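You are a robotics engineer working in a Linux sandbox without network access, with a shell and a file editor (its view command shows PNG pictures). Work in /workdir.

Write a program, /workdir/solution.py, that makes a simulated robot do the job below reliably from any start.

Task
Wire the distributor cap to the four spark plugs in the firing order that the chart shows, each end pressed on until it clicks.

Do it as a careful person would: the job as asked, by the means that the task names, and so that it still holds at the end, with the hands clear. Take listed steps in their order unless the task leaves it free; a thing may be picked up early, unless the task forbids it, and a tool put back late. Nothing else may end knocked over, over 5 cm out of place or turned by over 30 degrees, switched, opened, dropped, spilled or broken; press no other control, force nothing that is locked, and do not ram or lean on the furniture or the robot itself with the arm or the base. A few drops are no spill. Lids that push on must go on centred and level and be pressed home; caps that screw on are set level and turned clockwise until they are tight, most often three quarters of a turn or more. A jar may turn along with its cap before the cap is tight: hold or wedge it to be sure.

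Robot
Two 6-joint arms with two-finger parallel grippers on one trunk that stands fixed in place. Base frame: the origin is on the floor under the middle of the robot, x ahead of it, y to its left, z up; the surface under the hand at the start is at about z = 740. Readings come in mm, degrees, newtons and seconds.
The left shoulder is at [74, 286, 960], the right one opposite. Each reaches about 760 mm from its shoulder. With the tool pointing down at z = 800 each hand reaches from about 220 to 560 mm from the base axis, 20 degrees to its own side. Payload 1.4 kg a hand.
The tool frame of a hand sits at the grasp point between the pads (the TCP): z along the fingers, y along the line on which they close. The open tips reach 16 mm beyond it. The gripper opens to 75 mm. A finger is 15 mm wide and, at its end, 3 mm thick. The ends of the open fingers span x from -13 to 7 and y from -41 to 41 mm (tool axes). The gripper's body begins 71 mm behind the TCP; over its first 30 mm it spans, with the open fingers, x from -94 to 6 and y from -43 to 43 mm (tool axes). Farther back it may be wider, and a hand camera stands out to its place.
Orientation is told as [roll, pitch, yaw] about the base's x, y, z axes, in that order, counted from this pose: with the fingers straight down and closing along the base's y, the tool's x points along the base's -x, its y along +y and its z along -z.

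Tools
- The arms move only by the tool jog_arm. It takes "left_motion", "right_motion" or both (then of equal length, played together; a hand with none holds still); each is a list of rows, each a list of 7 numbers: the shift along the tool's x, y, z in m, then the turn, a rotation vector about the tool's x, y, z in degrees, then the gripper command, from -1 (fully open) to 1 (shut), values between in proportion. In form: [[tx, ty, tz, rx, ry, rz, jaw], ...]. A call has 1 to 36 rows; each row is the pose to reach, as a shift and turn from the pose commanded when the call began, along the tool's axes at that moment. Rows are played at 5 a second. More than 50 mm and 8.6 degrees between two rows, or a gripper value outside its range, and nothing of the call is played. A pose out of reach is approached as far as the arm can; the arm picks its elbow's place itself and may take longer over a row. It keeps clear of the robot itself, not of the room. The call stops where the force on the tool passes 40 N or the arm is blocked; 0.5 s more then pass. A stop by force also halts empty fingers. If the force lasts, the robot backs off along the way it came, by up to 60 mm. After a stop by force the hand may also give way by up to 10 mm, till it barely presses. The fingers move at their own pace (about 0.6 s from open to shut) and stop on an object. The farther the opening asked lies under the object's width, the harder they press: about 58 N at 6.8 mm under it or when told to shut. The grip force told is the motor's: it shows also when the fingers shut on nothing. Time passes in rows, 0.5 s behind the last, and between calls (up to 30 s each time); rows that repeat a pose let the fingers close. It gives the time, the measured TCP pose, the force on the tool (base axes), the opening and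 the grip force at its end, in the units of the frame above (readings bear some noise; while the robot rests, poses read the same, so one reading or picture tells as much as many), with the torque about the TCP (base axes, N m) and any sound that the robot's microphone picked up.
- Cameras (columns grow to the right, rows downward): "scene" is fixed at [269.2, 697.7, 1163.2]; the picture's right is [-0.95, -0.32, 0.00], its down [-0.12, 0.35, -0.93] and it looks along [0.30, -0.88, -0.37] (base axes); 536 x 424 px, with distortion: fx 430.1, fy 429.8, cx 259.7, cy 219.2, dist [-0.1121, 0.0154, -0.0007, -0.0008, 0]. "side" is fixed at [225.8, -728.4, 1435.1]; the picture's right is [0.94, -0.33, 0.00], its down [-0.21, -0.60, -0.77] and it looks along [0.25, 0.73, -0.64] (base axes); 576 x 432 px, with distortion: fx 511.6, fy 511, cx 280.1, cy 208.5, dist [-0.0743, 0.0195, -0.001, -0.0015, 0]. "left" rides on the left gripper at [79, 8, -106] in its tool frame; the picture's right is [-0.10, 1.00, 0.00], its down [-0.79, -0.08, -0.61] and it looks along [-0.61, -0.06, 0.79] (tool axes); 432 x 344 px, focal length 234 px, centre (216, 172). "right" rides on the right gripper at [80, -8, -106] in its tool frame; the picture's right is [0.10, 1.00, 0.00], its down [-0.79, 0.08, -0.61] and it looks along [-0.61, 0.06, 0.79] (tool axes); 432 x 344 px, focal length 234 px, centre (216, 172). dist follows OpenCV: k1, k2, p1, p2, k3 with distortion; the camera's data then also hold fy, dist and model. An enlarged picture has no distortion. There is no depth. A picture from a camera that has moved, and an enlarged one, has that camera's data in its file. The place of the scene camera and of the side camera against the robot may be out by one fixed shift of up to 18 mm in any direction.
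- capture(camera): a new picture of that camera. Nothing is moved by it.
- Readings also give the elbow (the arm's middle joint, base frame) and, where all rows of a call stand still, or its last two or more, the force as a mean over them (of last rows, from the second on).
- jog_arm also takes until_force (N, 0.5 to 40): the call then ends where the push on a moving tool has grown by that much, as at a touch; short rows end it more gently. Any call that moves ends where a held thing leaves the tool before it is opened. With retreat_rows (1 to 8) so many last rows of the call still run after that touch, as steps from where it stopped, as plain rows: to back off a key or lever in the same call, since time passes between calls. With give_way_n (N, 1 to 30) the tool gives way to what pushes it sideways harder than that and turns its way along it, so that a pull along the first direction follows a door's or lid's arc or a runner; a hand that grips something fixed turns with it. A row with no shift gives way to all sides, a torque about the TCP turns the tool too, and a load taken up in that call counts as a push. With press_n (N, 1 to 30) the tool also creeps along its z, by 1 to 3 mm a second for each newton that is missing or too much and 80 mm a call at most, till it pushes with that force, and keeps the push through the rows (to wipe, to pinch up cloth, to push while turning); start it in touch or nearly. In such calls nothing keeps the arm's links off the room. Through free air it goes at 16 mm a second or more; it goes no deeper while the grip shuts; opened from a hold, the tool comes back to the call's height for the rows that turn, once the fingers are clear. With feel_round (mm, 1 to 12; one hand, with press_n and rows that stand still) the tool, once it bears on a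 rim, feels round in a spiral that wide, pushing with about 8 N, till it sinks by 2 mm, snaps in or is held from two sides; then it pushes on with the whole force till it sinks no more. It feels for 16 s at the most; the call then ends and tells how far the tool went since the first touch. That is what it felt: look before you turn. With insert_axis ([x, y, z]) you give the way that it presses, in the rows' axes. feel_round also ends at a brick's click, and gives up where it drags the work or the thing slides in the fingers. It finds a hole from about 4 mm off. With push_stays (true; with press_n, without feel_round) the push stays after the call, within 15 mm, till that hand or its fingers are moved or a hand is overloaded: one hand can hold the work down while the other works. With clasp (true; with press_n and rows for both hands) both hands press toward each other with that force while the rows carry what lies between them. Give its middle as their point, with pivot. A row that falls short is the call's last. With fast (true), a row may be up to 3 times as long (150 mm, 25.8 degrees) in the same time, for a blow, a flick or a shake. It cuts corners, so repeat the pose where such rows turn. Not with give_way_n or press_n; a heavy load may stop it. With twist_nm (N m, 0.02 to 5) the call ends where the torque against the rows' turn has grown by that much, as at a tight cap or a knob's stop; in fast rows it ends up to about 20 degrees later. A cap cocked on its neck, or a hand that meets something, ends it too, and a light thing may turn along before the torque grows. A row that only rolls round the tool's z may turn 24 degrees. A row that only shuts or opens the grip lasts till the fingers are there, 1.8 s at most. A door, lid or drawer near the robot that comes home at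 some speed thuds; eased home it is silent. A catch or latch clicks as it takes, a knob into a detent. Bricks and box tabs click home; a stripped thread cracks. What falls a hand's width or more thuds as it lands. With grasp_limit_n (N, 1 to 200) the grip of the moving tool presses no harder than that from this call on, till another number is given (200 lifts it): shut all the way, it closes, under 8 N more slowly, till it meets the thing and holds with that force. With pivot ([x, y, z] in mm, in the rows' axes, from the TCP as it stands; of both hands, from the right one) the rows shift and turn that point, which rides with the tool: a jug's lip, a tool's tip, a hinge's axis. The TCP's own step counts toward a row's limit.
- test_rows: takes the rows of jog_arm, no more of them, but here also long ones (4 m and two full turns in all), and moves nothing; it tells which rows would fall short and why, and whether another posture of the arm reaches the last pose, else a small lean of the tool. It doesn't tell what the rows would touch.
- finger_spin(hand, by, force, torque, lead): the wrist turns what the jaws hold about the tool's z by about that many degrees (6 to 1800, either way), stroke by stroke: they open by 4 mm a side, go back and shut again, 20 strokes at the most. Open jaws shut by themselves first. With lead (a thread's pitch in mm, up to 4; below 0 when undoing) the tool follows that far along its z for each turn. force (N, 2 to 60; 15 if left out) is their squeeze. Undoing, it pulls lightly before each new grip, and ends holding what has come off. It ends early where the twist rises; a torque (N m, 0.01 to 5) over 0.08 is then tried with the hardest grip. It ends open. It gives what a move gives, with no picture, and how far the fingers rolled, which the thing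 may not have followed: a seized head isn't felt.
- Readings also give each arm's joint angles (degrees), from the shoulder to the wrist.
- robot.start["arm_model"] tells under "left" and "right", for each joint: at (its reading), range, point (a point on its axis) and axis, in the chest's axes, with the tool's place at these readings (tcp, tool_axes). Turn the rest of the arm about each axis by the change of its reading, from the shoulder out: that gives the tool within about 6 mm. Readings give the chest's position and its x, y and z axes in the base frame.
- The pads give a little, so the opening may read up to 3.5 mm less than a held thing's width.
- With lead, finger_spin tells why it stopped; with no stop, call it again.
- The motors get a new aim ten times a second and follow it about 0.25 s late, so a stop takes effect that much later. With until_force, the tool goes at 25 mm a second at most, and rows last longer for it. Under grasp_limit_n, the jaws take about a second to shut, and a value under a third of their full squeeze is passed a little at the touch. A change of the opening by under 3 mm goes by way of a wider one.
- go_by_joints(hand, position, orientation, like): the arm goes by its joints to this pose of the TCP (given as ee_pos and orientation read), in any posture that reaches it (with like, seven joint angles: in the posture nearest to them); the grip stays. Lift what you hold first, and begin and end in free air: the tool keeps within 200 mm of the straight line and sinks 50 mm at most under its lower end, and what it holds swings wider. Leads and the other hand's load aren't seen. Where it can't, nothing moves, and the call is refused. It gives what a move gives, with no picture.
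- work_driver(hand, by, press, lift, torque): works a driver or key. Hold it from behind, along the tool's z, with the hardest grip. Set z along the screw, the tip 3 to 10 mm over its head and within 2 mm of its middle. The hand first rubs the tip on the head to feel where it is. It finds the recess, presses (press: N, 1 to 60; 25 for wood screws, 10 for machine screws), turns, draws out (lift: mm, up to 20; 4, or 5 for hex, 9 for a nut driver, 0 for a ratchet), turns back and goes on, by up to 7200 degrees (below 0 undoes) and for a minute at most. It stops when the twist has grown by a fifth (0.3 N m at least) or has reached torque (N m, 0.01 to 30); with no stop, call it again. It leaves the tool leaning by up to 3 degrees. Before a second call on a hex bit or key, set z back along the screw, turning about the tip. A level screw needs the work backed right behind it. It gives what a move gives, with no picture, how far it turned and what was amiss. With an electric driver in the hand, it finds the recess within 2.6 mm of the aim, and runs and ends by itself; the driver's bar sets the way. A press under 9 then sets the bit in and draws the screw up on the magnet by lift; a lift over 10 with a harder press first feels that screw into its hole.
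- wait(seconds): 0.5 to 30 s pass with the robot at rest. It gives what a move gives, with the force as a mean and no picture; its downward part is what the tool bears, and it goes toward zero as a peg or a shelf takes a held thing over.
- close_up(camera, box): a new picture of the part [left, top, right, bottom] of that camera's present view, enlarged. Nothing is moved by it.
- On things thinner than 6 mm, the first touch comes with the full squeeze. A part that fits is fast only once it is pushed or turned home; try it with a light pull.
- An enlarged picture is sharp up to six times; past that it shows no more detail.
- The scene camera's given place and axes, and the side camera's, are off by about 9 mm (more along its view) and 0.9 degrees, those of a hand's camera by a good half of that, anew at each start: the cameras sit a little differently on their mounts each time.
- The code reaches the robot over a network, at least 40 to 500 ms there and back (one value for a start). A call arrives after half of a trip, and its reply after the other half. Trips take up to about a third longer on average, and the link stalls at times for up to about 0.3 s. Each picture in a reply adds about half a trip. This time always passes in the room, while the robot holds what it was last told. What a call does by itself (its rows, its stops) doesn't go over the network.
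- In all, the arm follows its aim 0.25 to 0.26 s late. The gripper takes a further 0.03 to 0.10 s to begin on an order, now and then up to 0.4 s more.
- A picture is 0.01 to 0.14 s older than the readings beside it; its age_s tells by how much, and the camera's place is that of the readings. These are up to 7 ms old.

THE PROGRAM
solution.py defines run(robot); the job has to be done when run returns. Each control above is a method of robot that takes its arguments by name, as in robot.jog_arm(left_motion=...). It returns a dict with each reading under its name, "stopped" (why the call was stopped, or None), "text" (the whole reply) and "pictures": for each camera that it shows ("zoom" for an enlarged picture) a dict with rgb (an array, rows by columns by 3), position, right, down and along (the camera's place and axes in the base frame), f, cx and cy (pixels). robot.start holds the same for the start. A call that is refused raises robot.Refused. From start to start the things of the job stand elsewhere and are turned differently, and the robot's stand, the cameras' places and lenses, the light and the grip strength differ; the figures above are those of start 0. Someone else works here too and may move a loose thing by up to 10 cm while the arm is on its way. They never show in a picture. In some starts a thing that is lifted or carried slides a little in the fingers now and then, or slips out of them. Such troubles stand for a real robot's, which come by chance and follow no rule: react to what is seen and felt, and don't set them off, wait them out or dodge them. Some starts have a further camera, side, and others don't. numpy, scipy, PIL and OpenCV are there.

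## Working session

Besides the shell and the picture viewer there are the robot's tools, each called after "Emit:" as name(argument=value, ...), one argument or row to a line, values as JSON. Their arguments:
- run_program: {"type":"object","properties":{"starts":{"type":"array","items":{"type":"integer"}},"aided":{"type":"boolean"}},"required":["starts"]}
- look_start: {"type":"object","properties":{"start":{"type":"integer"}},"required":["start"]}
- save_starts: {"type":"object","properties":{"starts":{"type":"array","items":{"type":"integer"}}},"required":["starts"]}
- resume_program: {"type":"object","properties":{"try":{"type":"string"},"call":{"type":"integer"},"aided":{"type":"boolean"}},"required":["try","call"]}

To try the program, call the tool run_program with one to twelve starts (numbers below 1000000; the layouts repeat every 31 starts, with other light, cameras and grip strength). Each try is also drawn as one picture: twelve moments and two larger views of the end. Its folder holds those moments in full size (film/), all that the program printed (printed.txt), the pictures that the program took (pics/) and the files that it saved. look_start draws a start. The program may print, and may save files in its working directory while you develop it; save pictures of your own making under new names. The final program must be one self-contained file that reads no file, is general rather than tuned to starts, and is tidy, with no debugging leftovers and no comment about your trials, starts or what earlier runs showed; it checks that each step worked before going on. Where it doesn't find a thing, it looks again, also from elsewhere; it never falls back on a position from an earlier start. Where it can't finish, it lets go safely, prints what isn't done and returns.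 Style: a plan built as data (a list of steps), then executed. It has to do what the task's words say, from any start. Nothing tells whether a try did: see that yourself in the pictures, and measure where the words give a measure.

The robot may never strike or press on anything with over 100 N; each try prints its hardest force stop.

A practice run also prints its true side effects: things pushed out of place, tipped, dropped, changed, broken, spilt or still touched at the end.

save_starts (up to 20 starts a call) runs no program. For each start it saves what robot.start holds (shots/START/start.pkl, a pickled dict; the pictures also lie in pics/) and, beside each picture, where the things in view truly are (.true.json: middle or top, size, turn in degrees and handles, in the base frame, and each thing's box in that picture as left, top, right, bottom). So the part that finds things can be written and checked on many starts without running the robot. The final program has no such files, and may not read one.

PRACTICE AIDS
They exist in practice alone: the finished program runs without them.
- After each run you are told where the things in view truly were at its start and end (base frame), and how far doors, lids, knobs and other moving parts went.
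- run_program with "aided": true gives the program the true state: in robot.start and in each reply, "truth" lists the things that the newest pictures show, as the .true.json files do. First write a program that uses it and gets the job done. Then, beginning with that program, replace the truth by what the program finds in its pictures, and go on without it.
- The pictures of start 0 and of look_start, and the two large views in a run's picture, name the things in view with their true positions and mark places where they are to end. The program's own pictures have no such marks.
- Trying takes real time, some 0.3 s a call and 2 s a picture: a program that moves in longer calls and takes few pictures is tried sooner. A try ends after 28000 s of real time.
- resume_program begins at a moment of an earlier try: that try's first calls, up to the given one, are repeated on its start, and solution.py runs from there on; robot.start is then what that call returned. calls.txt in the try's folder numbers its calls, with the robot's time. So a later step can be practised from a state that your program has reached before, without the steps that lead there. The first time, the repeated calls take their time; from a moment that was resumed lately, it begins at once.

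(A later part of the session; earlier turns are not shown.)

```bash
cd /workdir && cat dev/src/e_plan.py
```

```text
# ---------------------------------------------------------------- finding room to move

# In the tool's frame: the held end as last seen, the same as it was gripped, and the way to the lead's other leg.
# Then by how much the middle and the axis of the hanging end were seen to differ from what HANG tells,
# and whether this grip has failed at the board.
Hold = namedtuple("Hold", "kind end gripped beside miss failed", defaults=[np.zeros((2, 3)), False])
# For tilts of a held end: how far ahead and how far down the other end hangs, and its own tilt.
HANG = np.array([[0, 2, 25, 3], [18, 30, 35, 14], [38, 54, 65, 21], [64, 65, 115, 28], [91, 70, 167, 36]])
LONGEST_SPAN = 220
# The usual and the greatest slant at which an end is taken in the air.
AIR_SLANTS = {"black": (74, 80), "orange": (66, 69)}
# Where each hand usually holds a lead out to the other, in the board's frame.
MEETINGS = {"left": (-195, 270, 280), "right": (-195, 60, 280)}
# Ways to hold it out, as a bent lead may be in the taker's way: the held end's tilt and its roll about its length,
# the angle between the hands' bearings, the leniency in that angle, and by how much the taker's slant is raised.
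Variant = namedtuple("Variant", "tilt roll angle leniency extra_slant")
VARIANTS = [Variant(52, 0, 100, 170, 0), Variant(52, 0, 160, 20, 4), Variant(52, 45, 100, 50, 4), Variant(52, -45, 100, 50, 4),
            Variant(68, 0, 55, 20, 4), Variant(70, 45, 140, 50, 4), Variant(70, -45, 140, 50, 4)]
# The robot's crossbeam and the arms' feet on it, in the base frame.
BODY = [((-400, -450, 795), (175, 450, 848)), ((-400, -450, 848), (120, 450, 1000))]
# Balls (x, y, z, radius) in the tool's frame that fill a finger, from its inner face, and the rest of a hand.
FINGER_BALLS = [(-3, 2, 8, 8), (-6, 2, -12, 12), (-13, 2, -34, 17), (-14, 2, -58, 20), (-46, 2, -58, 18), (-68, 10, -62, 13), (-84, 10, -64, 11)]
HAND_BALLS = [(x, side * y, z, r) for side in (1, -1) for x, y, z, r in ((-72, 22, -88, 23), (-16, 22, -88, 23), (-85, 34, -80, 12))]
HAND_BALLS += [(-44, 0, -125, 38), (-44, 0, -166, 42), (40, 0, -112, 14)]
HOUSING = ((-94, -43, -200), (6, 43, -71))
FINGER_EDGE = 7


def grip(slant, height=MIDDLE[2]):
    """The tool's pose in an end's frame: the fingers come along its x, `slant` degrees off its length."""
    return frame(turn(Y_AXIS, 180 - slant), height * UP)


def back(distance):
    return shift((0, 0, -distance))


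def centred(end):
    """An end's pose in the tool's frame once the fingers have shut on it."""
    return end_pose(place(end, MIDDLE) * [1, 0, 1], unit(end[:3, 2] * [1, 0, 1]), UP)


def level(held):
    """The level frame at an end's middle whose x is the way that the end leans."""
    return frame(turn(UP, heading(held[..., :3, 2])), place(held, MIDDLE))


def hanging_end(tool, hold):
    """The middle and the axis of the free end of a lead that hangs from a tool."""
    held, beside = tool @ hold.end, rotate(tool, hold.beside)
    far, low, lean = (np.interp(angle_between(held[..., :3, 2], UP), HANG[:, 0], column)[..., None] for column in HANG.T[1:])
    middle = place(level(held), far * X_AXIS - low * UP + hold.miss[0]) + 41 * beside
    return middle, unit(rotate(level(held), turn(Y_AXIS, lean[..., 0]) @ UP + hold.miss[1]) + 0.1 * beside)


def leg(middle, axis):
    """Points on the cable as it leaves an end and sags."""
    runs = np.arange(20.0, 141, 20)[:, None]
    middle, axis = middle[..., None, :], axis[..., None, :]
    return middle + (23 + runs) * axis - 0.003 * runs ** 2 * (UP - axis[..., 2:] * axis)


def grip_in_air(middle, axis, bearing, slant):
    return end_pose(middle, axis, turn(UP, bearing) @ X_AXIS) @ grip(slant, 24)


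def minimise(cost, mean, spread, rounds=9, count=160):
    """Random search that narrows down on the lowest cost; `cost` takes many trials at once."""
    chance, best = np.random.default_rng(0), np.array(mean, float)
    for _ in range(rounds):
        trials = np.vstack([best, mean + spread * chance.standard_normal((count, len(best)))])
        costs = cost(trials)
        elite = trials[np.argsort(costs)[:count // 8]]
        best, mean, spread = elite[0], elite.mean(0), 0.3 * np.asarray(spread) + 0.7 * elite.std(0)
    return best


def distance_to(boxes, points):
    """Distance from points to the nearest of some boxes; below zero inside one."""
    boxes, points = np.array(boxes, float), points[..., None, :]
    out = np.maximum(boxes[:, 0] - points, points - boxes[:, 1])
    return (length(np.maximum(out, 0)) + np.minimum(out.max(-1), 0)).min(-1)


class Mover:
    """Knows what the hands hold and what stands on the board, and finds ways and places that keep clear."""

    def __init__(self, rig):
        self.rig, self.holds, self.wired = rig, {}, []

    def balls(self, hand, angles, opening=None):
        """The tool's pose, and centres and radii of balls that fill the forearm, the hand and the end in it."""
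        tool, joints, _ = self.rig.chains[hand].forward(angles)
        half = 9 if hand in self.holds else (opening or self.rig.openings[hand]) / 2
        own = [(x, side * (half + y), z, r) for side in (1, -1) for x, y, z, r in FINGER_BALLS]
        own += HAND_BALLS + [(79, 8 * SIDE[hand], -106, 18)]
        if hand in self.holds:
            own += [(*place(self.holds[hand].end, z * UP), 10) for z in (6, 50)]
        own = np.array(own)
        forearm = joints[..., 3:4, :] + np.linspace(0, 1, 4)[:, None] * (joints[..., 2:3, :] - joints[..., 3:4, :])
        return tool, np.concatenate([forearm, place(tool[..., None, :, :], own[:, :3])], -2), np.r_[[45] * 4, own[:, 3]]

    def distance(self, points, solids=SOLIDS, wired=None):
        """Distance from points to the things on and by the table, the leads that are set included."""
        board = self.rig.board()
        arches = [np.array([TOWERS[cylinder], PLUGS[cylinder]]) for cylinder in (self.wired if wired is None else wired)]
        boxes = solids + [((*arch.min(0) - 15, 0), (*arch.max(0) + 15, ARCH_HEIGHT)) for arch in arches]
        return np.minimum(distance_to(boxes, place(inverse(board), points)), distance_to([BENCH], points - board[:3, 3]))

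    def body_gap(self, hand, aim):
        """How far a commanded posture keeps from the robot's own body."""
        _, centres, radii = self.balls(hand, aim)
        return (distance_to(BODY, centres) - radii)[..., 4:].min(-1)

    def freedom(self, hand, angles):
        """Degrees to the nearest joint limit, or mm to the robot's body if those are fewer."""
        aim, (low, high) = self.rig.aim(hand, angles), self.rig.chains[hand].limits.T
        return np.minimum(np.minimum(aim - low, high - aim).min(-1), self.body_gap(hand, aim))

    def posture(self, hand, tool):
        """The joint angles for a tool pose, and by how many mm they fall short of it."""
        chain = self.rig.chains[hand]
        angles = chain.solve(tool)
        return angles, length((chain.forward(angles)[0] - tool)[..., :3, 3])

    def leeway(self, hand, tool):
        """The arm's freedom at a tool pose; below zero where the pose is out of reach."""
        angles, short = self.posture(hand, tool)
        return np.where(short > 0.5, -short, self.freedom(hand, angles))

    def first_in_reach(self, hand, tools, enough=2):
        """The first of some tool poses that leaves enough leeway, else the one that leaves most."""
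        return tools[np.minimum(self.leeway(hand, np.array(tools)), enough).argmax()]

    def force_for(self, hand, tool, push):
        """A force that presses down with `push`, and ahead no more than is needed to aim clear of the robot's body.

        Also tells how far the aim then keeps from that body.
        """
        forces = np.arange(13)[:, None] * (turn(UP, -20 * SIDE[hand]) @ X_AXIS) - push * UP
        gaps = self.body_gap(hand, self.rig.aim(hand, self.posture(hand, tool)[0][..., None, :], forces))
        return forces[np.minimum(gaps, 5).argmax(-1)], gaps.max(-1)

    def margins(self, postures, taking=False):
        """How well postures of the two arms keep clear, in several respects; from 1 on, all is well."""
        found, bodies = [], {hand: self.balls(hand, angles) for hand, angles in postures.items()}
        for hand, (tool, centres, radii) in bodies.items():
            found += [self.freedom(hand, postures[hand]) / 10, (self.distance(centres) - radii).min(-1) / 25]
            if list(self.holds) == [hand]:
                held, (middle, axis) = tool @ self.holds[hand].end, hanging_end(tool, self.holds[hand])
                cable = np.concatenate([leg(place(held, MIDDLE), held[..., :3, 2]), leg(middle, axis)], -2)
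                free_tool, free_centres, free_radii = bodies[OTHER[hand]]
                near = cable[..., :7, :] if taking else np.concatenate([cable, middle[..., None, :]], -2)
                found += [(self.distance(middle) - 28) / 25, (distance_to(BODY, middle) - 28) / 25,
                          distance_to([HOUSING], place(inverse(free_tool)[..., None, :, :], cable)).min(-1) / 35,
                          (length(near[..., None, :] - free_centres[..., None, :, :]) - free_radii).min((-1, -2)) / 35]
        (tool, centres, radii), (other_tool, other_centres, other_radii) = bodies.values()
        gaps = length(centres[..., None, :] - other_centres[..., None, :, :]) - radii[:, None] - other_radii
        found.append(gaps.min((-1, -2)) / 25)
        if len(self.holds) == 2:
            found.append(1 + (LONGEST_SPAN - length((tool - other_tool)[..., :3, 3])) / 20)
        return np.stack(np.broadcast_arrays(*found), -1)

    def travel(self, goals, pace=36.0):
        """Takes tools to poses by their joints, swerving as far as is needed to keep clear."""
        starts = {hand: self.rig.angles(hand) for hand in HANDS}
        ends = {**starts, **{hand: self.posture(hand, goal)[0] for hand, goal in goals.items()}}
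        wanted = np.minimum(np.minimum(self.margins(starts), self.margins(ends)), 1)

        def postures(swerves, shares):
            shares, by = shares[:, None], dict(zip(goals, np.split(swerves, len(goals), -1)))
            return {hand: starts[hand] + shares * (ends[hand] - starts[hand]) + 4 * shares * (1 - shares) * by[hand][..., None, :]
                    if hand in goals else starts[hand] for hand in HANDS}

        def cost(swerves):
            lack = np.maximum(wanted - self.margins(postures(swerves, np.linspace(0, 1, 12)[1:-1])), 0)
            return (lack ** 2).sum((-1, -2)) + (swerves ** 2).sum(-1) / 60 ** 2

        swerve = np.zeros(6 * len(goals))
        if cost(swerve) > 0.05:
            swerve = minimise(cost, swerve, 15, count=100)

        def way(hand, shares):
            return self.rig.chains[hand].forward(postures(swerve, shares)[hand])[0]

        self.rig.follow({hand: partial(way, hand) for hand in goals}, pace)

    def meeting(self, holder, variant, near=None):
        """How to hold a lead so that the other hand can take its hanging end, the two tools' poses for that and its cost.

        A meeting is the held end's x, y and z over the board, its tilt, the holder's bearing, the angle from that
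        to the taker's bearing, and the taker's slant. It keeps close to the variant, and closer still to `near`.
        """
        taker, hold = OTHER[holder], self.holds[holder]
        slant, steepest = np.add(AIR_SLANTS[OTHER[hold.kind]], variant.extra_slant)
        usual = np.r_[MEETINGS[holder], variant.tilt, np.array([-0.65, 1]) * SIDE[holder] * variant.angle, slant]

        def poses(meetings):
            axes = turn(UP, meetings[..., 4]) @ turn(Y_AXIS, meetings[..., 3]) @ turn(UP, variant.roll)
            tool = frame(axes, place(self.rig.board(), meetings[..., :3])) @ shift(-MIDDLE) @ inverse(hold.end)
            return tool, grip_in_air(*hanging_end(tool, hold), meetings[..., 4] + meetings[..., 5], meetings[..., 6])

        def cost(meetings):
            tool, taking = poses(meetings)
            held, held_short = self.posture(holder, tool)
            taken, taken_short = self.posture(taker, np.array([taking, taking @ back(50), taking @ back(110)]))
            margins = self.margins({holder: held, taker: taken}, taking=True)
            lack = np.maximum(1.1 - margins, 0) + 4 * np.maximum(0.6 - margins, 0)
            habit = (((meetings - usual) / (150, 600, 250, 30, 250, variant.leniency, 15)) ** 2).sum(-1)
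            stay = 0 if near is None else (((meetings - near) / (60, 60, 60, 12, 40, 100, 50)) ** 2).sum(-1)
            return (lack ** 2).sum((0, -1)) + held_short + taken_short.sum(0) + habit + stay + np.maximum(meetings[..., 6] - steepest, 0)

        spread = np.array([40, 70, 35, 10, 25, 25, 3.0])
        best = minimise(cost, usual, spread, 12) if near is None else minimise(cost, near, spread / 3)
        return (best, *poses(best), cost(best[None])[0])
```

```bash
cd /workdir && sed -n 1,300p dev/src/f_job.py
```

```text
# ---------------------------------------------------------------- the job

# Which hand sets an end of a cylinder's lead; the usual, least and greatest bearing of its fingers;
# and how far from the post it comes down, so as to miss the leads that are set.
Stance = namedtuple("Stance", "hand usual least greatest away")
STANCES = {1: {"black": Stance("right", 68, 40, 100, (0, 0)), "orange": Stance("left", -26, -76, 10, (0, 0))},
           3: {"black": Stance("left", -72, -100, -50, (10, 40)), "orange": Stance("right", 20, -10, 76, (-35, -10))},
           4: {"black": Stance("left", -86, -110, -50, (0, 0)), "orange": Stance("right", 20, -10, 80, (-35, -10))},
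           2: {"black": Stance("right", 86, 50, 110, (0, -20)), "orange": Stance("left", -22, -48, 10, (-50, -5))}}
# Where a left hand looks at the board from: a place in the board's frame, pitch and yaw.
OUTLOOKS = [((-210, 130, 230), -10, -15), ((-170, 110, 190), -5, -45), ((-170, 70, 200), -45, -35)]
# Where a left hand looks for leads from, round by round: x, y from the cap, z and pitch.
SURVEYS = [[(260, 240, 980, 5), (400, 240, 980, 5)], [(250, 170, 1030, 10), (480, 260, 980, -10), (320, 320, 980, 5)]]
# The slants at which a lying end may be gripped, with their costs: from a steep one it has to be taken anew.
TABLE_SLANTS = {62: 0, 70: 0.6, 78: 2.2, 84: 4.5, 90: 5, 93: 5.3, 97: 5.7, 105: 6.5, 118: 8}
# The grips that are weighed: slant, spin about the fingers, skew about the vertical and height on the end.
TABLE_GRIPS = grid(list(TABLE_SLANTS), (0, 180), (-20, -10, 0, 10, 20), (19, 23, 26, 31))
BEST_HEIGHT = {"black": 26, "orange": 23}
CARRY_HEIGHT = 280
PASSING_GAP = {"black": 35, "orange": 70}
HELD_WIDTHS = (12, 19.5)
HANDY_SLANTS = {"black": (50, 86), "orange": (50, 79)}
# How much of an end has to stand out below the fingers, so that they do not touch its post.
FREE_LENGTH = {"black": 9, "orange": 0}
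ENTERED_DEPTH = {"black": 2.8, "orange": 4}
# Where an end is tried, from where its post is seen. Pictures tell least about the distance along the fingers.
ASIDES = [(0, 0), (0, 0), (2.5, 0), (-2.5, 0), (0, 0), (5, 0), (-5, 0)]
# The forces with which an end is pressed in turn, and by how much it leans. It snaps a little short of home, hence a final push.
PUSHES, FINAL_PUSH = [(19, 0), (24, -7), (24, 7), (29, 0)], 24
TILT_DOUBT = {"black": 8, "orange": 4}
MOST_TROUBLES = 24


def lying(end):
    """An end's frame turned about its axis so that its x points down."""
    return end_pose(place(end, MIDDLE), end[:3, 2])


def other_leg(kind, end):
    """The way from a lying end to the other end of its lead."""
    return np.cross(end[:3, 2], UP) * (1 if kind == "black" else -1)


def between_ends(kind, end):
    """The point midway between a lying end and the other end of its lead."""
    return place(end, MIDDLE) + 23 * other_leg(kind, end)


def covers(kind, end, other):
    """Whether the loop of a lying end's lead reaches over another end, whose lead would then lift it along."""
    away = place(other, MIDDLE) - between_ends(kind, end)
    return 50 < dot(away, end[:3, 2]) < 165 and abs(dot(away, other_leg(kind, end))) < 38


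def apart(end, other):
    return length(place(end, MIDDLE) - place(other, MIDDLE))


def handy(hold):
    """Whether an end is held so that it can be set upright on its post."""
    slant, height = angle_between(hold.end[:3, 2], -UP), inverse(hold.end)[2, 3]
    least, greatest = HANDY_SLANTS[hold.kind]
    free = place(hold.end, FREE_LENGTH[hold.kind] * UP)[0] > FINGER_EDGE
    return not hold.failed and hold.end[0, 2] < 0 and least < slant < greatest and 18 < height < 31 and free


class Job:
    """The steps of the job. Each checks its result and raises Trouble if it is amiss; each can be repeated."""

    def __init__(self, robot):
        self.rig = Rig(robot)
        self.mover = Mover(self.rig)
        self.holds, self.wired = self.mover.holds, self.mover.wired
        self.boards = {}            # the board's pose as each hand saw it last
        self.bearings = {}          # the bearing of the fingers at the board, for each kind of end
        self.asides = {}            # the places by its post at which each held end has not been tried yet
        self.others = []            # where the leads lie that were not chosen
        self.ways = {}              # the way by which each hand has gone down to the board
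        self.failed_picks = []      # ends that could not be picked up
        self.variants = {}          # the ways of holding the lead out that have not failed yet, for each hand

    def resting(self, hand):
        return tool_pose((290, 300 * SIDE[hand], 1010))

    def rest(self, hands=HANDS):
        self.mover.travel({hand: self.resting(hand) for hand in hands})

    def find_the_board(self):
        """Finds the board roughly by the fixed cameras, then exactly by each hand, which also calibrates it."""
        rig = self.rig
        fixed = [name for name in rig.robot.start["pictures"] if name not in HANDS]
        for cameras in (fixed, HANDS):
            pictures = [rig.call("capture", camera=name)["pictures"][name] for name in cameras]
            rough, score = find_board([View(picture, balance=white_balance(picture["rgb"])) for picture in pictures])
            rig.forget(*rough)
            if score > 0.3:
                break
        else:
            raise Trouble("no camera shows the board")
        for hand in HANDS:
            rig.sight_fingers(hand, rig.look(hand))
        self.rest()
        for hand in HANDS[::-1]:
            seen = 0
            for at, pitch, yaw in OUTLOOKS:
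                outlook = rig.board() @ tool_pose(np.multiply(at, (1, SIDE[hand], 1)), pitch, SIDE[hand] * yaw)
                if self.mover.leeway(hand, outlook) > 1:
                    self.mover.travel({hand: outlook})
                    seen += rig.sight_board(hand, [rig.look(hand)]) is not None
            self.rest([hand])
            if not seen:
                raise Trouble(f"the {hand} hand did not see the board")

    # ---- picking a lead up

    def survey(self, places):
        """The ends that lie about, as (kind, pose, how plainly it is seen)."""
        found, cap_y = [], self.rig.board()[1, 3]
        for x, y, z, pitch in places:
            self.mover.travel({hand: self.mover.first_in_reach(hand, [
                tool_pose((x - 20 * k, cap_y + SIDE[hand] * (y - 8 * k), z), pitch - 5 * k) for k in range(6)]) for hand in HANDS})
            for hand in HANDS:
                view = self.rig.look(hand)
                found += [(kind, *end) for kind in KINDS for end in self.lying_ends(view, kind)]
        return found

    def loose(self, view, kind, end):
        """Whether what a view shows of an end is not one that is on its post already."""
        posts = [place(self.rig.board(), post_top(cylinder, kind) + 10 * UP) for cylinder in self.wired]
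        return all(angle_between(place(end, MIDDLE) - view.pose[:3, 3], post - view.pose[:3, 3]) > 4 for post in posts)

    def lying_ends(self, view, kind):
        fits = [locate(ENDS[kind], view, end, doubt_of(end, view, 3, 6, 6))
                for end in spot_lying(view, kind) if self.loose(view, kind, end)]
        return [(lying(end), support) for end, support in fits if support > 0.55]

    def grip_on_table(self, cylinder, kind, end):
        """The best way to grip a lying end for a cylinder, as its cost and the tool's pose in the end's frame."""
        hand, (slants, spins, skews, heights) = STANCES[cylinder][kind].hand, TABLE_GRIPS.T
        grips = frame(turn(X_AXIS, skews), heights[:, None] * UP) @ grip(slants, 0) @ frame(turn(UP, spins))
        tools = shift(np.array([0, 30, 60])[:, None, None] * UP) @ shift(-5.5 * end[:3, 0]) @ end @ grips
        _, centres, radii = self.mover.balls(hand, self.mover.posture(hand, tools)[0], 45)
        gaps = (self.mover.distance(centres, SOLIDS[2:], FIRING_ORDER[:FIRING_ORDER.index(cylinder)]) - radii).min((0, -1))
        lack = 4 * np.maximum(3 - self.mover.leeway(hand, tools).min(0), 0) + np.maximum(12 - gaps, 0)
        costs = np.where(spins, slants / 10 + 4, np.interp(slants, *zip(*TABLE_SLANTS.items())))
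        costs += 0.15 * np.abs(skews) + np.abs(heights - BEST_HEIGHT[kind]) / 3 + lack + 6 * min(self.tries(end), 2) * ramp(gaps, 30, 10)
        return costs.min(), grips[costs.argmin()]

    def tries(self, end):
        """How often picking this end up has failed."""
        return sum(apart(end, other) < 25 for other in self.failed_picks)

    def effort(self, cylinder, kind, end, support):
        """How hard it would be to lift a cylinder's lead by this end."""
        across = max(-SIDE[STANCES[cylinder][kind].hand] * place(inverse(self.rig.board()) @ end, MIDDLE)[1], 0)
        doubt = 4 * self.tries(end) + 20 * max(0.7 - support, 0)
        return self.grip_on_table(cylinder, kind, end)[0] + 3 * (kind == "black") + across / 20 + doubt

    def choose_end(self, cylinder):
        """The end to lift. The leads are dealt out to this cylinder and the later ones so that none is hard to pick up."""
        remaining, ends = FIRING_ORDER[FIRING_ORDER.index(cylinder):], []
        for places in SURVEYS:
            ends += self.survey(places)
            if min([self.effort(cylinder, *seen) for seen in ends], default=np.inf) < 15:
                break
        efforts = np.array([[self.effort(number, *seen) for number in remaining] for seen in ends]).reshape(-1, len(remaining))
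        if efforts[:, 0].min(initial=np.inf) > 60:
            raise Trouble("no loose lead was found within reach")
        centres = np.array([between_ends(kind, end) for kind, end, _ in ends])
        labels = (length(centres[:, None] - centres) < 30).argmax(1)
        leads = [np.flatnonzero(labels == label) for label in np.unique(labels)]
        costs = np.array([efforts[lead].min(0) for lead in leads])
        costs[:, 0] += [25 * any(covers(kind, end, ends[k][1]) for kind, end, _ in ends for k in lead) for lead in leads]
        costs = np.c_[(costs[:, :1] + 8) ** 2 - 1e6, (np.minimum(costs[:, 1:], 50) + 8) ** 2]
        lead = leads[linear_sum_assignment(costs.T)[1][0]]
        self.others = np.delete(centres, lead, 0)
        return ends[lead[efforts[lead, 0].argmin()]][:2]

    def pick_up(self, cylinder):
        if self.holds:
            return
        kind, end = self.choose_end(cylinder)
        self.variants = {holder: list(VARIANTS) for holder in HANDS}
        try:
            self.take_lying_end(cylinder, kind, end)
        except Trouble:
            self.failed_picks.append(end)
            raise
        self.lift(STANCES[cylinder][kind].hand)

    def take_lying_end(self, cylinder, kind, end):
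        rig, hand = self.rig, STANCES[cylinder][kind].hand
        rig.openings[hand] = OPENING
        tool = end @ self.grip_on_table(cylinder, kind, end)[1]
        above = self.mover.first_in_reach(hand, [shift(rise * UP) @ tool for rise in (110, 90, 70)])
        self.mover.travel({hand: above, OTHER[hand]: self.resting(OTHER[hand])})
        view = rig.look(hand)
        ends = [seen for seen, _ in self.lying_ends(view, kind) if apart(seen, end) < 40]
        if not ends:
            raise Trouble(f"the {kind} end is no longer where it was seen")
        end = min(ends, key=partial(apart, end))
        cost, hold = self.grip_on_table(cylinder, kind, end)
        if cost > 45:
            raise Trouble(f"there is no room to grip the {kind} end")
        left, right = room_beside(view, end)
        rig.openings[hand] = left + right
        hold = shift((-5.5, (left - right) / 2, 0)) @ hold
        self.mover.travel({hand: shift(60 * UP) @ end @ hold}, pace=30)
        rig.move({hand: shift(35 * UP) @ end @ hold}, within=3)
        end = self.look_closely(hand, kind, end)
        rig.move({hand: shift(10 * UP) @ end @ hold}, within=1.5)
        rig.move({hand: end @ hold}, pace=8, touching=True)
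        self.shut_on(hand, kind, end, other_leg(kind, end))

    def look_closely(self, hand, kind, end):
        """Finds an end anew near its last place, or a little farther off if it has moved."""
        def near(guess):
            view = self.rig.zoom(hand, place(guess, MIDDLE), 2.3)
            return measure(ENDS, kind, view, guess, doubt_of(guess, view, 6, 10, TILT_DOUBT[kind]))

        fits, middle = [near(end)], place(end, MIDDLE)
        if fits[0][1] < 0.65:
            view = self.rig.look(hand)
            spots = spot_lying(view, kind) if middle[2] < TABLE + 40 else spot_hanging(view, kind, middle)
            fits += [near(shift(place(spotted, MIDDLE) - middle) @ end) for spotted in spots if apart(spotted, end) < 45]
        end, support = max(fits, key=lambda found: found[1])
        if support < 0.5:
            raise Trouble(f"the {kind} end is not seen well from close by")
        return lying(end)

    def shut_on(self, hand, kind, end, beside):
        to_tool = inverse(self.rig.tool(hand))
        self.rig.set_jaws({hand: 0})
        held = centred(to_tool @ end)
        self.holds[hand] = Hold(kind, held, held, rotate(to_tool, beside))
        self.check_holds()

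    def lost(self):
        return [hand for hand in self.holds if not HELD_WIDTHS[0] < self.rig.width(hand) < HELD_WIDTHS[1]]

    def check_holds(self):
        for hand in self.lost():
            raise Trouble(f"the {hand} hand does not hold the {self.holds[hand].kind} end")

    def lift(self, hand):
        """Lifts a lying end and tips it up, so that the lead leaves the table without being dragged."""
        rig, held = self.rig, self.holds[hand].end
        end = rig.tool(hand) @ held
        ahead = unit(end[:3, 2] * [1, 1, 0])
        rig.move({hand: self.mover.first_in_reach(hand, [shift(70 * UP + far * ahead) @ rig.tool(hand) for far in (15, 0)])}, pace=20)
        ends = [frame(turn(np.cross(ahead, UP), tip) @ end[:3, :3], end[:3, 3] + 230 * UP + far * ahead)
                for tip in (45, 30, 15, 0) for far in (70, 35, 0)]
        rig.move({hand: self.mover.first_in_reach(hand, ends @ inverse(held), 5)}, pace=25)
        self.check_holds()

    # ---- getting an end into each hand

    def share(self, cylinder):
        """The free hand takes the hanging end; a hand whose grip is unfit for the board takes its end anew."""
        for _ in range(4):
            awkward = [hand for hand, hold in self.holds.items() if not (handy(hold) and self.choose_bearing(cylinder, hold.kind))]
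            if len(self.holds) == 2 and not awkward:
                return
            if len(self.holds) == 2:
                self.open_and_leave(awkward[:1])
                self.retire(awkward[0])
            holder, = self.holds
            variant = self.next_variant(holder)
            self.take_hanging_end(holder, *self.present(holder, variant))
            self.variants[holder].insert(0, variant)
        raise Trouble("the lead was not gripped well")

    def next_variant(self, holder):
        """The next way of holding the lead out that there is room for; without one, the lead is laid down."""
        self.holds[holder], self.rig.openings[OTHER[holder]] = self.holds[holder]._replace(miss=np.zeros((2, 3))), 55
        while self.variants[holder]:
            variant = self.variants[holder].pop(0)
            if self.mover.meeting(holder, variant)[-1] < 2.5:
                return variant
        self.lay_down()
        raise Trouble("the hanging end could not be taken, so the lead was laid down")

    def present(self, holder, variant):
        """Holds the lead out to the free hand; returns the hanging end and the bearing and slant to take it at."""
        rig, taker, hold = self.rig, OTHER[holder], self.holds[holder]
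        meeting, holding, taking, cost = self.mover.meeting(holder, variant)
        self.mover.travel({holder: holding}, pace=30)
        for _ in range(3):
            self.mover.travel({holder: holding, taker: taking @ back(110)}, pace=30)
            rig.call("wait", seconds=1.2)
            self.check_holds()
            end, tool = self.find_hanging_end(holder), rig.tool(holder)
            miss = np.array([place(end, MIDDLE), end[:3, 2]]) - hanging_end(tool, hold)
            self.holds[holder] = hold._replace(miss=miss @ level(tool @ hold.end)[:3, :3])
            before, (meeting, holding, taking, cost) = meeting, self.mover.meeting(holder, variant, meeting)
            if cost > 5:
                raise Trouble("there is no room to take the hanging end")
            if length(meeting[:5] - before[:5]) < 15:
                break
        return end, meeting[4] + meeting[5], meeting[6]
```

```bash
cd /workdir && sed -n 300,600p dev/src/f_job.py
```

```text
        return end, meeting[4] + meeting[5], meeting[6]

    def take_hanging_end(self, holder, end, bearing, slant):
        """Comes up to the hanging end in stages; the longer it dodges, the less exactly it has to sit."""
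        rig, taker, kind = self.rig, OTHER[holder], OTHER[self.holds[holder].kind]
        rig.openings[taker] = 46
        for distance, slack in ((80, 0), (40, 0), (0, 0), (0, 0.5), (0, 1)):
            rig.move({taker: grip_in_air(place(end, MIDDLE), end[:3, 2], bearing, slant) @ back(distance)}, pace=18)
            end = self.look_closely(taker, kind, end)
            held = inverse(rig.tool(taker)) @ end
            errors = np.r_[place(held, MIDDLE), angle_between(held[:3, 2], -UP) - slant]
            if (np.abs(errors) < np.array([6, 11, 5, 4]) + slack * np.array([2, 3, 6, 6])).all():
                break
        else:
            raise Trouble(f"the hanging {kind} end did not come between the fingers")
        across = np.cross(end[:3, 2], (rig.tool(holder) - end)[:3, 3])
        self.shut_on(taker, kind, end, unit(np.cross(across, end[:3, 2])))

    def find_hanging_end(self, holder):
        """The pose of the hanging end, from both hands' cameras or, failing that, from one."""
        tool, hold = self.rig.tool(holder), self.holds[holder]
        kind, expected, sightings = OTHER[hold.kind], hanging_end(tool, hold)[0], []
        for hand in HANDS:
            view = self.rig.look(hand)
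            fits = [locate(ENDS[kind], view, end, doubt_of(end, view, 4, 30, 10))
                    for end in spot_hanging(view, kind, expected) if self.loose(view, kind, end)]
            sightings.append([(view.pose[:3, 3], end, support) for end, support in fits
                              if support > 0.4 and length(place(end, MIDDLE) - expected) < 130])
            plain = [place(end, MIDDLE) - eye for eye, end, support in sightings[-1] if support > 0.78]
            if any(angle_between(plain[0], ray) > 4 for ray in plain):
                self.rest([OTHER[holder]])
                self.lay_down()
                raise Trouble("a second lead came along, so both were laid down")
        pairs = [(one[2] + other[2], *triangulate(*one[:2], *other[:2])) for one in sightings[0] for other in sightings[1]]
        pairs = [(support - miss / 30, end) for support, end, miss in pairs if miss < 25]
        if pairs:
            return max(pairs, key=lambda pair: pair[0])[1]
        eye, end, support = max(sum(sightings, []), key=lambda sighting: sighting[2], default=(None, None, 0))
        if support < 0.55:
            raise Trouble(f"the hanging {kind} end was not seen")
        normal = unit(np.cross(place(end, MIDDLE) - eye, end[:3, 2]))
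        axis = hanging_end(tool, hold._replace(miss=np.zeros((2, 3))))[1]
        return end_pose(place(end, MIDDLE), unit(axis - normal * dot(normal, axis)))

    def open_and_leave(self, hands):
        rig = self.rig
        for hand in hands:
            self.holds.pop(hand, None)
        rig.set_jaws(dict.fromkeys(hands, 34))
        if any(rig.width(hand) < 24 for hand in hands):
            rig.set_jaws(dict.fromkeys(hands, 40))
        rig.move({hand: self.mover.first_in_reach(hand, [rig.tool(hand) @ back(far) for far in (50, 44, 38, 32)])
                  for hand in hands}, pace=18, touching=True)

    def retire(self, hand):
        """Draws an empty hand back from the lead that the other holds, and takes it to its resting place."""
        backs = [self.rig.tool(hand) @ back(far) for far in (70, 50, 30, 0)]
        self.rig.move({hand: self.mover.first_in_reach(hand, backs)}, pace=20, touching=True)
        self.rest([hand])

    # ---- setting its ends

    def over_post(self, cylinder, kind, gap, aside=(0, 0)):
        """The tool's pose that holds an end upright, `gap` mm over its post and `aside` from it in the end's axes."""
        hand = STANCES[cylinder][kind].hand
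        post = self.boards.get(hand, self.rig.board()) @ frame(turn(UP, self.bearings[kind]), post_top(cylinder, kind))
        return post @ shift((*aside, gap)) @ inverse(self.holds[hand].end)

    def tip(self, cylinder, kind):
        """Where a held end's tip is, from the top of its post and in the axes of `over_post`."""
        hand = STANCES[cylinder][kind].hand
        held = self.holds[hand].end
        return (inverse(self.over_post(cylinder, kind, 0) @ held) @ self.rig.tool(hand) @ held)[:3, 3]

    def way_down(self, cylinder, kind):
        """Tool poses that lead down beside the leads that are set, and then in over the post."""
        away = shift(rotate(self.rig.board(), (*STANCES[cylinder][kind].away, 0)))
        high, low = (self.over_post(cylinder, kind, gap) for gap in (CARRY_HEIGHT - POST_TOP[kind], PASSING_GAP[kind]))
        return [away @ high, away @ low, low]

    def choose_bearing(self, cylinder, kind):
        """Turns a hand's stance so that the arm has room to move and to press; tells whether there is such room."""
        hand, usual, least, greatest, _ = STANCES[cylinder][kind]
        self.bearings[kind] = bearings = np.arange(least, greatest + 1, 2)
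        tools = np.array([*self.way_down(cylinder, kind), self.over_post(cylinder, kind, -SEATED_DEPTH[kind])])
        leeways, (forces, gaps) = self.mover.leeway(hand, tools).min(0), self.mover.force_for(hand, tools[-1], 22)
        best = np.argmax(np.minimum(leeways, 10) + np.minimum(gaps, 5) - 1.5 * length(forces[:, :2]) - np.abs(bearings - usual) / 8)
        self.bearings[kind] = bearings[best]
        return leeways[best] > -5 and gaps[best] > -12

    def carry(self, cylinder):
        ways = {stance.hand: self.way_down(cylinder, kind) for kind, stance in STANCES[cylinder].items()}
        self.mover.travel({hand: way[0] for hand, way in ways.items()}, pace=28)
        self.check_holds()
        self.ways, self.asides = ways, {kind: iter(ASIDES) for kind in KINDS}
        for stage in (1, 2):
            self.rig.move({hand: way[stage] for hand, way in ways.items()}, pace=22)
        self.rig.move({stance.hand: self.over_post(cylinder, kind, 25) for kind, stance in STANCES[cylinder].items()}, pace=18)
        self.check_holds()

    def line_up(self, cylinder, kind):
        """Measures the board and the held end in the same pictures."""
        rig, hand = self.rig, STANCES[cylinder][kind].hand
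        hold = self.holds[hand]
        views = [rig.look(hand), rig.zoom(hand, place(rig.tool(hand) @ hold.end, (0, 0, 12)), 2.2)]
        board = rig.sight_board(hand, views, self.wired)
        if board is not None:
            self.boards[hand] = board
        if hand not in self.boards:
            raise Trouble("the board was not recognised from close by")
        end, support = measure(HELD_ENDS, kind, views[1], rig.tool(hand) @ hold.gripped, scatter_of(2, 0.8, 3, 2.5, 5, 0.01))
        if support < 0.3:
            raise self.bad_grip(hand, "is not seen between the fingers")
        self.holds[hand] = hold._replace(end=inverse(rig.tool(hand)) @ end)
        if not handy(self.holds[hand]):
            raise self.bad_grip(hand, "sits badly between the fingers")

    def bad_grip(self, hand, what):
        """The trouble with a held end, which will be taken anew."""
        self.holds[hand] = self.holds[hand]._replace(failed=True)
        return Trouble(f"the {self.holds[hand].kind} end {what}")

    def on_post(self, cylinder, kind, least, most):
        """Whether a held end is in line with its post and has gone onto it by between `least` and `most`."""
        tip = self.tip(cylinder, kind)
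        return length(tip[:2]) < 5.5 and least < -tip[2] < most

    def enter(self, cylinder, kind):
        """Lowers an end until it has sunk onto its post; where it rests on the rim, tries a little aside."""
        rig, hand = self.rig, STANCES[cylinder][kind].hand
        gaps, pushes = np.array([(3, 0), (2, 0), (1, 0), (0, 0.5), (-2, 1), (-4, 2), (-5, 3), (-6, 4), (-6, 4), (-6, 4)]).T
        for aside in self.asides[kind]:
            rig.move({hand: self.over_post(cylinder, kind, 6, aside)}, pace=8, within=3)
            self.line_up(cylinder, kind)
            if length(self.tip(cylinder, kind)[:2] - aside) > 4:
                continue
            path = np.array([self.over_post(cylinder, kind, gap, aside) for gap in gaps])
            rig.play({hand: path}, -pushes[:, None] * UP, touching=True)
            self.check_holds()
            if self.on_post(cylinder, kind, ENTERED_DEPTH[kind], SEATED_DEPTH[kind] + 2):
                return
        raise self.bad_grip(hand, "did not go home on its post")

    def press(self, cylinder, kind):
        """Presses an end home; one that does not click is drawn off and set on again."""
        while not (self.on_post(cylinder, kind, 1, SEATED_DEPTH[kind] + 2) and self.clicks(cylinder, kind)):
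            self.pull_off(STANCES[cylinder][kind].hand)
            self.enter(cylinder, kind)

    def clicks(self, cylinder, kind):
        """Presses an end, rocking it if need be. Tells whether it was heard to snap, or is home and bears a light pull."""
        rig, hand, depth = self.rig, STANCES[cylinder][kind].hand, SEATED_DEPTH[kind]
        home = self.over_post(cylinder, kind, -depth, self.tip(cylinder, kind)[:2])
        for push, lean in PUSHES:
            if "snap" in self.bear_down(hand, home, push, lean):
                self.bear_down(hand, home, FINAL_PUSH)
                return True
        rig.play({hand: np.array([home] * 4)}, 4 * UP, touching=True)
        fast = self.on_post(cylinder, kind, depth - 2.5, depth + 2.5)
        rig.play({hand: np.array([rig.tool(hand)] * 2)}, touching=True)
        return fast

    def bear_down(self, hand, tool, push, lean=0):
        """Pushes a held end down for a moment, leaning it about its tip; returns what was heard."""
        held = self.holds[hand].end
        tools = np.array([tool @ held @ frame(turn(Y_AXIS, lean)) @ inverse(held)] * 4)
        forces = np.array([0.5, 1, 1, 1])[:, None] * self.mover.force_for(hand, tools[0], push)[0]
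        return self.rig.play({hand: tools}, forces, touching=True) + self.rig.play({hand: tools[:2]}, touching=True)

    def let_go(self, cylinder):
        if cylinder not in self.wired:
            self.wired.append(cylinder)
            self.open_and_leave(HANDS)
        self.withdraw()

    def withdraw(self):
        """Takes the hands up from the board the way they came; empty ones keep back from the posts."""
        ways, self.ways, self.boards = self.ways, {}, {}
        for stage in (2, 1, 0) if ways else ():
            goals = {hand: way[stage] if hand in self.holds else self.mover.first_in_reach(hand, [way[stage] @ back(far) for far in (40, 20, 0)])
                     for hand, way in ways.items()}
            self.rig.move(goals, pace=25, touching=True)

    def rise(self, hands, height):
        """Takes hands straight up to a height over the table, or as far as they reach."""
        rig, shares = self.rig, np.linspace(1, 0, 6)[:, None]
        rig.move({hand: self.mover.first_in_reach(hand, shift(shares * max(TABLE + height - rig.tool(hand)[2, 3], 0) * UP) @ rig.tool(hand), 0)
                  for hand in hands}, pace=25, touching=True)

    # ---- when something goes wrong

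    def pull_off(self, hand):
        """Draws a held end up off its post, no harder than is needed."""
        rig, hold = self.rig, self.holds[hand]
        tool = rig.tool(hand)
        for pull in (5, 10, 15, 20, 25):
            if (rig.tool(hand) @ hold.end)[2, 3] > rig.board()[2, 3] + POST_TOP[hold.kind] + 2:
                return
            rig.play({hand: np.array([tool] * 4)}, pull * UP, touching=True)

    def recover(self):
        """Opens hands that have lost their end, and brings the lead and the hands back into free air."""
        rig, lost = self.rig, self.lost()
        for hand in lost:
            del self.holds[hand]
        if lost:
            rig.set_jaws(dict.fromkeys(lost, 45))
        if self.ways:
            for hand in self.holds:
                self.pull_off(hand)
            self.withdraw()
        if len(self.holds) == 1:
            self.retire(OTHER[next(iter(self.holds))])
        self.rise(self.holds or HANDS, 330 if self.holds else 230)

    def lay_down(self):
        """Puts a held lead back on the table beside the board, away from the other leads."""
        rig, hand = self.rig, next(iter(self.holds))
        if OTHER[hand] in self.holds:
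            self.open_and_leave([OTHER[hand]])
        places = grid((310, 260, 370), rig.board()[1, 3] + SIDE[hand] * np.array([230, 190, 270]), (TABLE + 24,))
        places = sorted(places, key=lambda at: -min([90] + [length((at - other) * [0.5, 1, 0]) for other in self.others]))
        held, ends = self.holds[hand].end, [end_pose(at, turn(UP, yaw) @ X_AXIS) for at in places for yaw in (0, 30, -30, 60, -60)]
        down = self.mover.first_in_reach(hand, ends @ inverse(held))
        self.mover.travel({hand: shift(200 * UP) @ down, OTHER[hand]: self.resting(OTHER[hand])})
        rig.move({hand: down}, pace=20, touching=True)
        if self.holds[hand].kind == "black":
            self.failed_picks.append(down @ held)
        self.open_and_leave([hand])
        self.rise([hand], 230)

    def give_up(self):
        """Lays a held lead down, lets go and takes the hands away, as far as each of these can be done."""
        with suppress(Trouble):
            self.recover()
        with suppress(Trouble):
            if self.holds:
                self.lay_down()
        with suppress(Trouble):
            self.holds.clear()
            self.rig.set_jaws(dict.fromkeys(HANDS, OPENING))
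            self.rest()


Step = namedtuple("Step", "action cylinder kind", defaults=[None, None])


def make_plan():
    """The job as a list of steps."""
    plan = [Step("find_the_board")]
    for cylinder in FIRING_ORDER:
        plan += [Step(action, cylinder) for action in ("pick_up", "share", "carry")]
        plan += [Step(action, cylinder, kind) for action in ("line_up", "enter", "press") for kind in KINDS]
        plan += [Step("let_go", cylinder)]
    return plan + [Step("rest")]


def execute(job, plan):
    """Does the steps in turn. After trouble it goes back to the first step for that cylinder."""
    at, upset, troubles = 0, False, Counter()
    while at < len(plan):
        step = plan[at]
        try:
            if upset:
                job.recover()
            getattr(job, step.action)(*(argument for argument in step[1:] if argument))
            at, upset = at + 1, False
        except Trouble as trouble:
            print(" ".join(str(part) for part in step if part) + f": {trouble}")
            upset, troubles[step.cylinder] = True, troubles[step.cylinder] + 1
            if troubles[step.cylinder] > MOST_TROUBLES:
                raise
            while at and step.cylinder and step.action != "let_go" and plan[at - 1].cylinder == step.cylinder:
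                at -= 1


def run(robot):
    job = Job(robot)
    try:
        execute(job, make_plan())
    except Trouble:
        job.give_up()
    missing = [str(cylinder) for cylinder in FIRING_ORDER if cylinder not in job.wired]
    if missing:
        print("Not wired: cylinder " + ", ".join(missing))
    elif job.rig.heard.count("snap") - job.rig.heard.count("pop") < len(KINDS) * len(FIRING_ORDER):
        print("All four leads were set, but by the sounds one end may be loose.")
    else:
        print("All four leads are on.")
```

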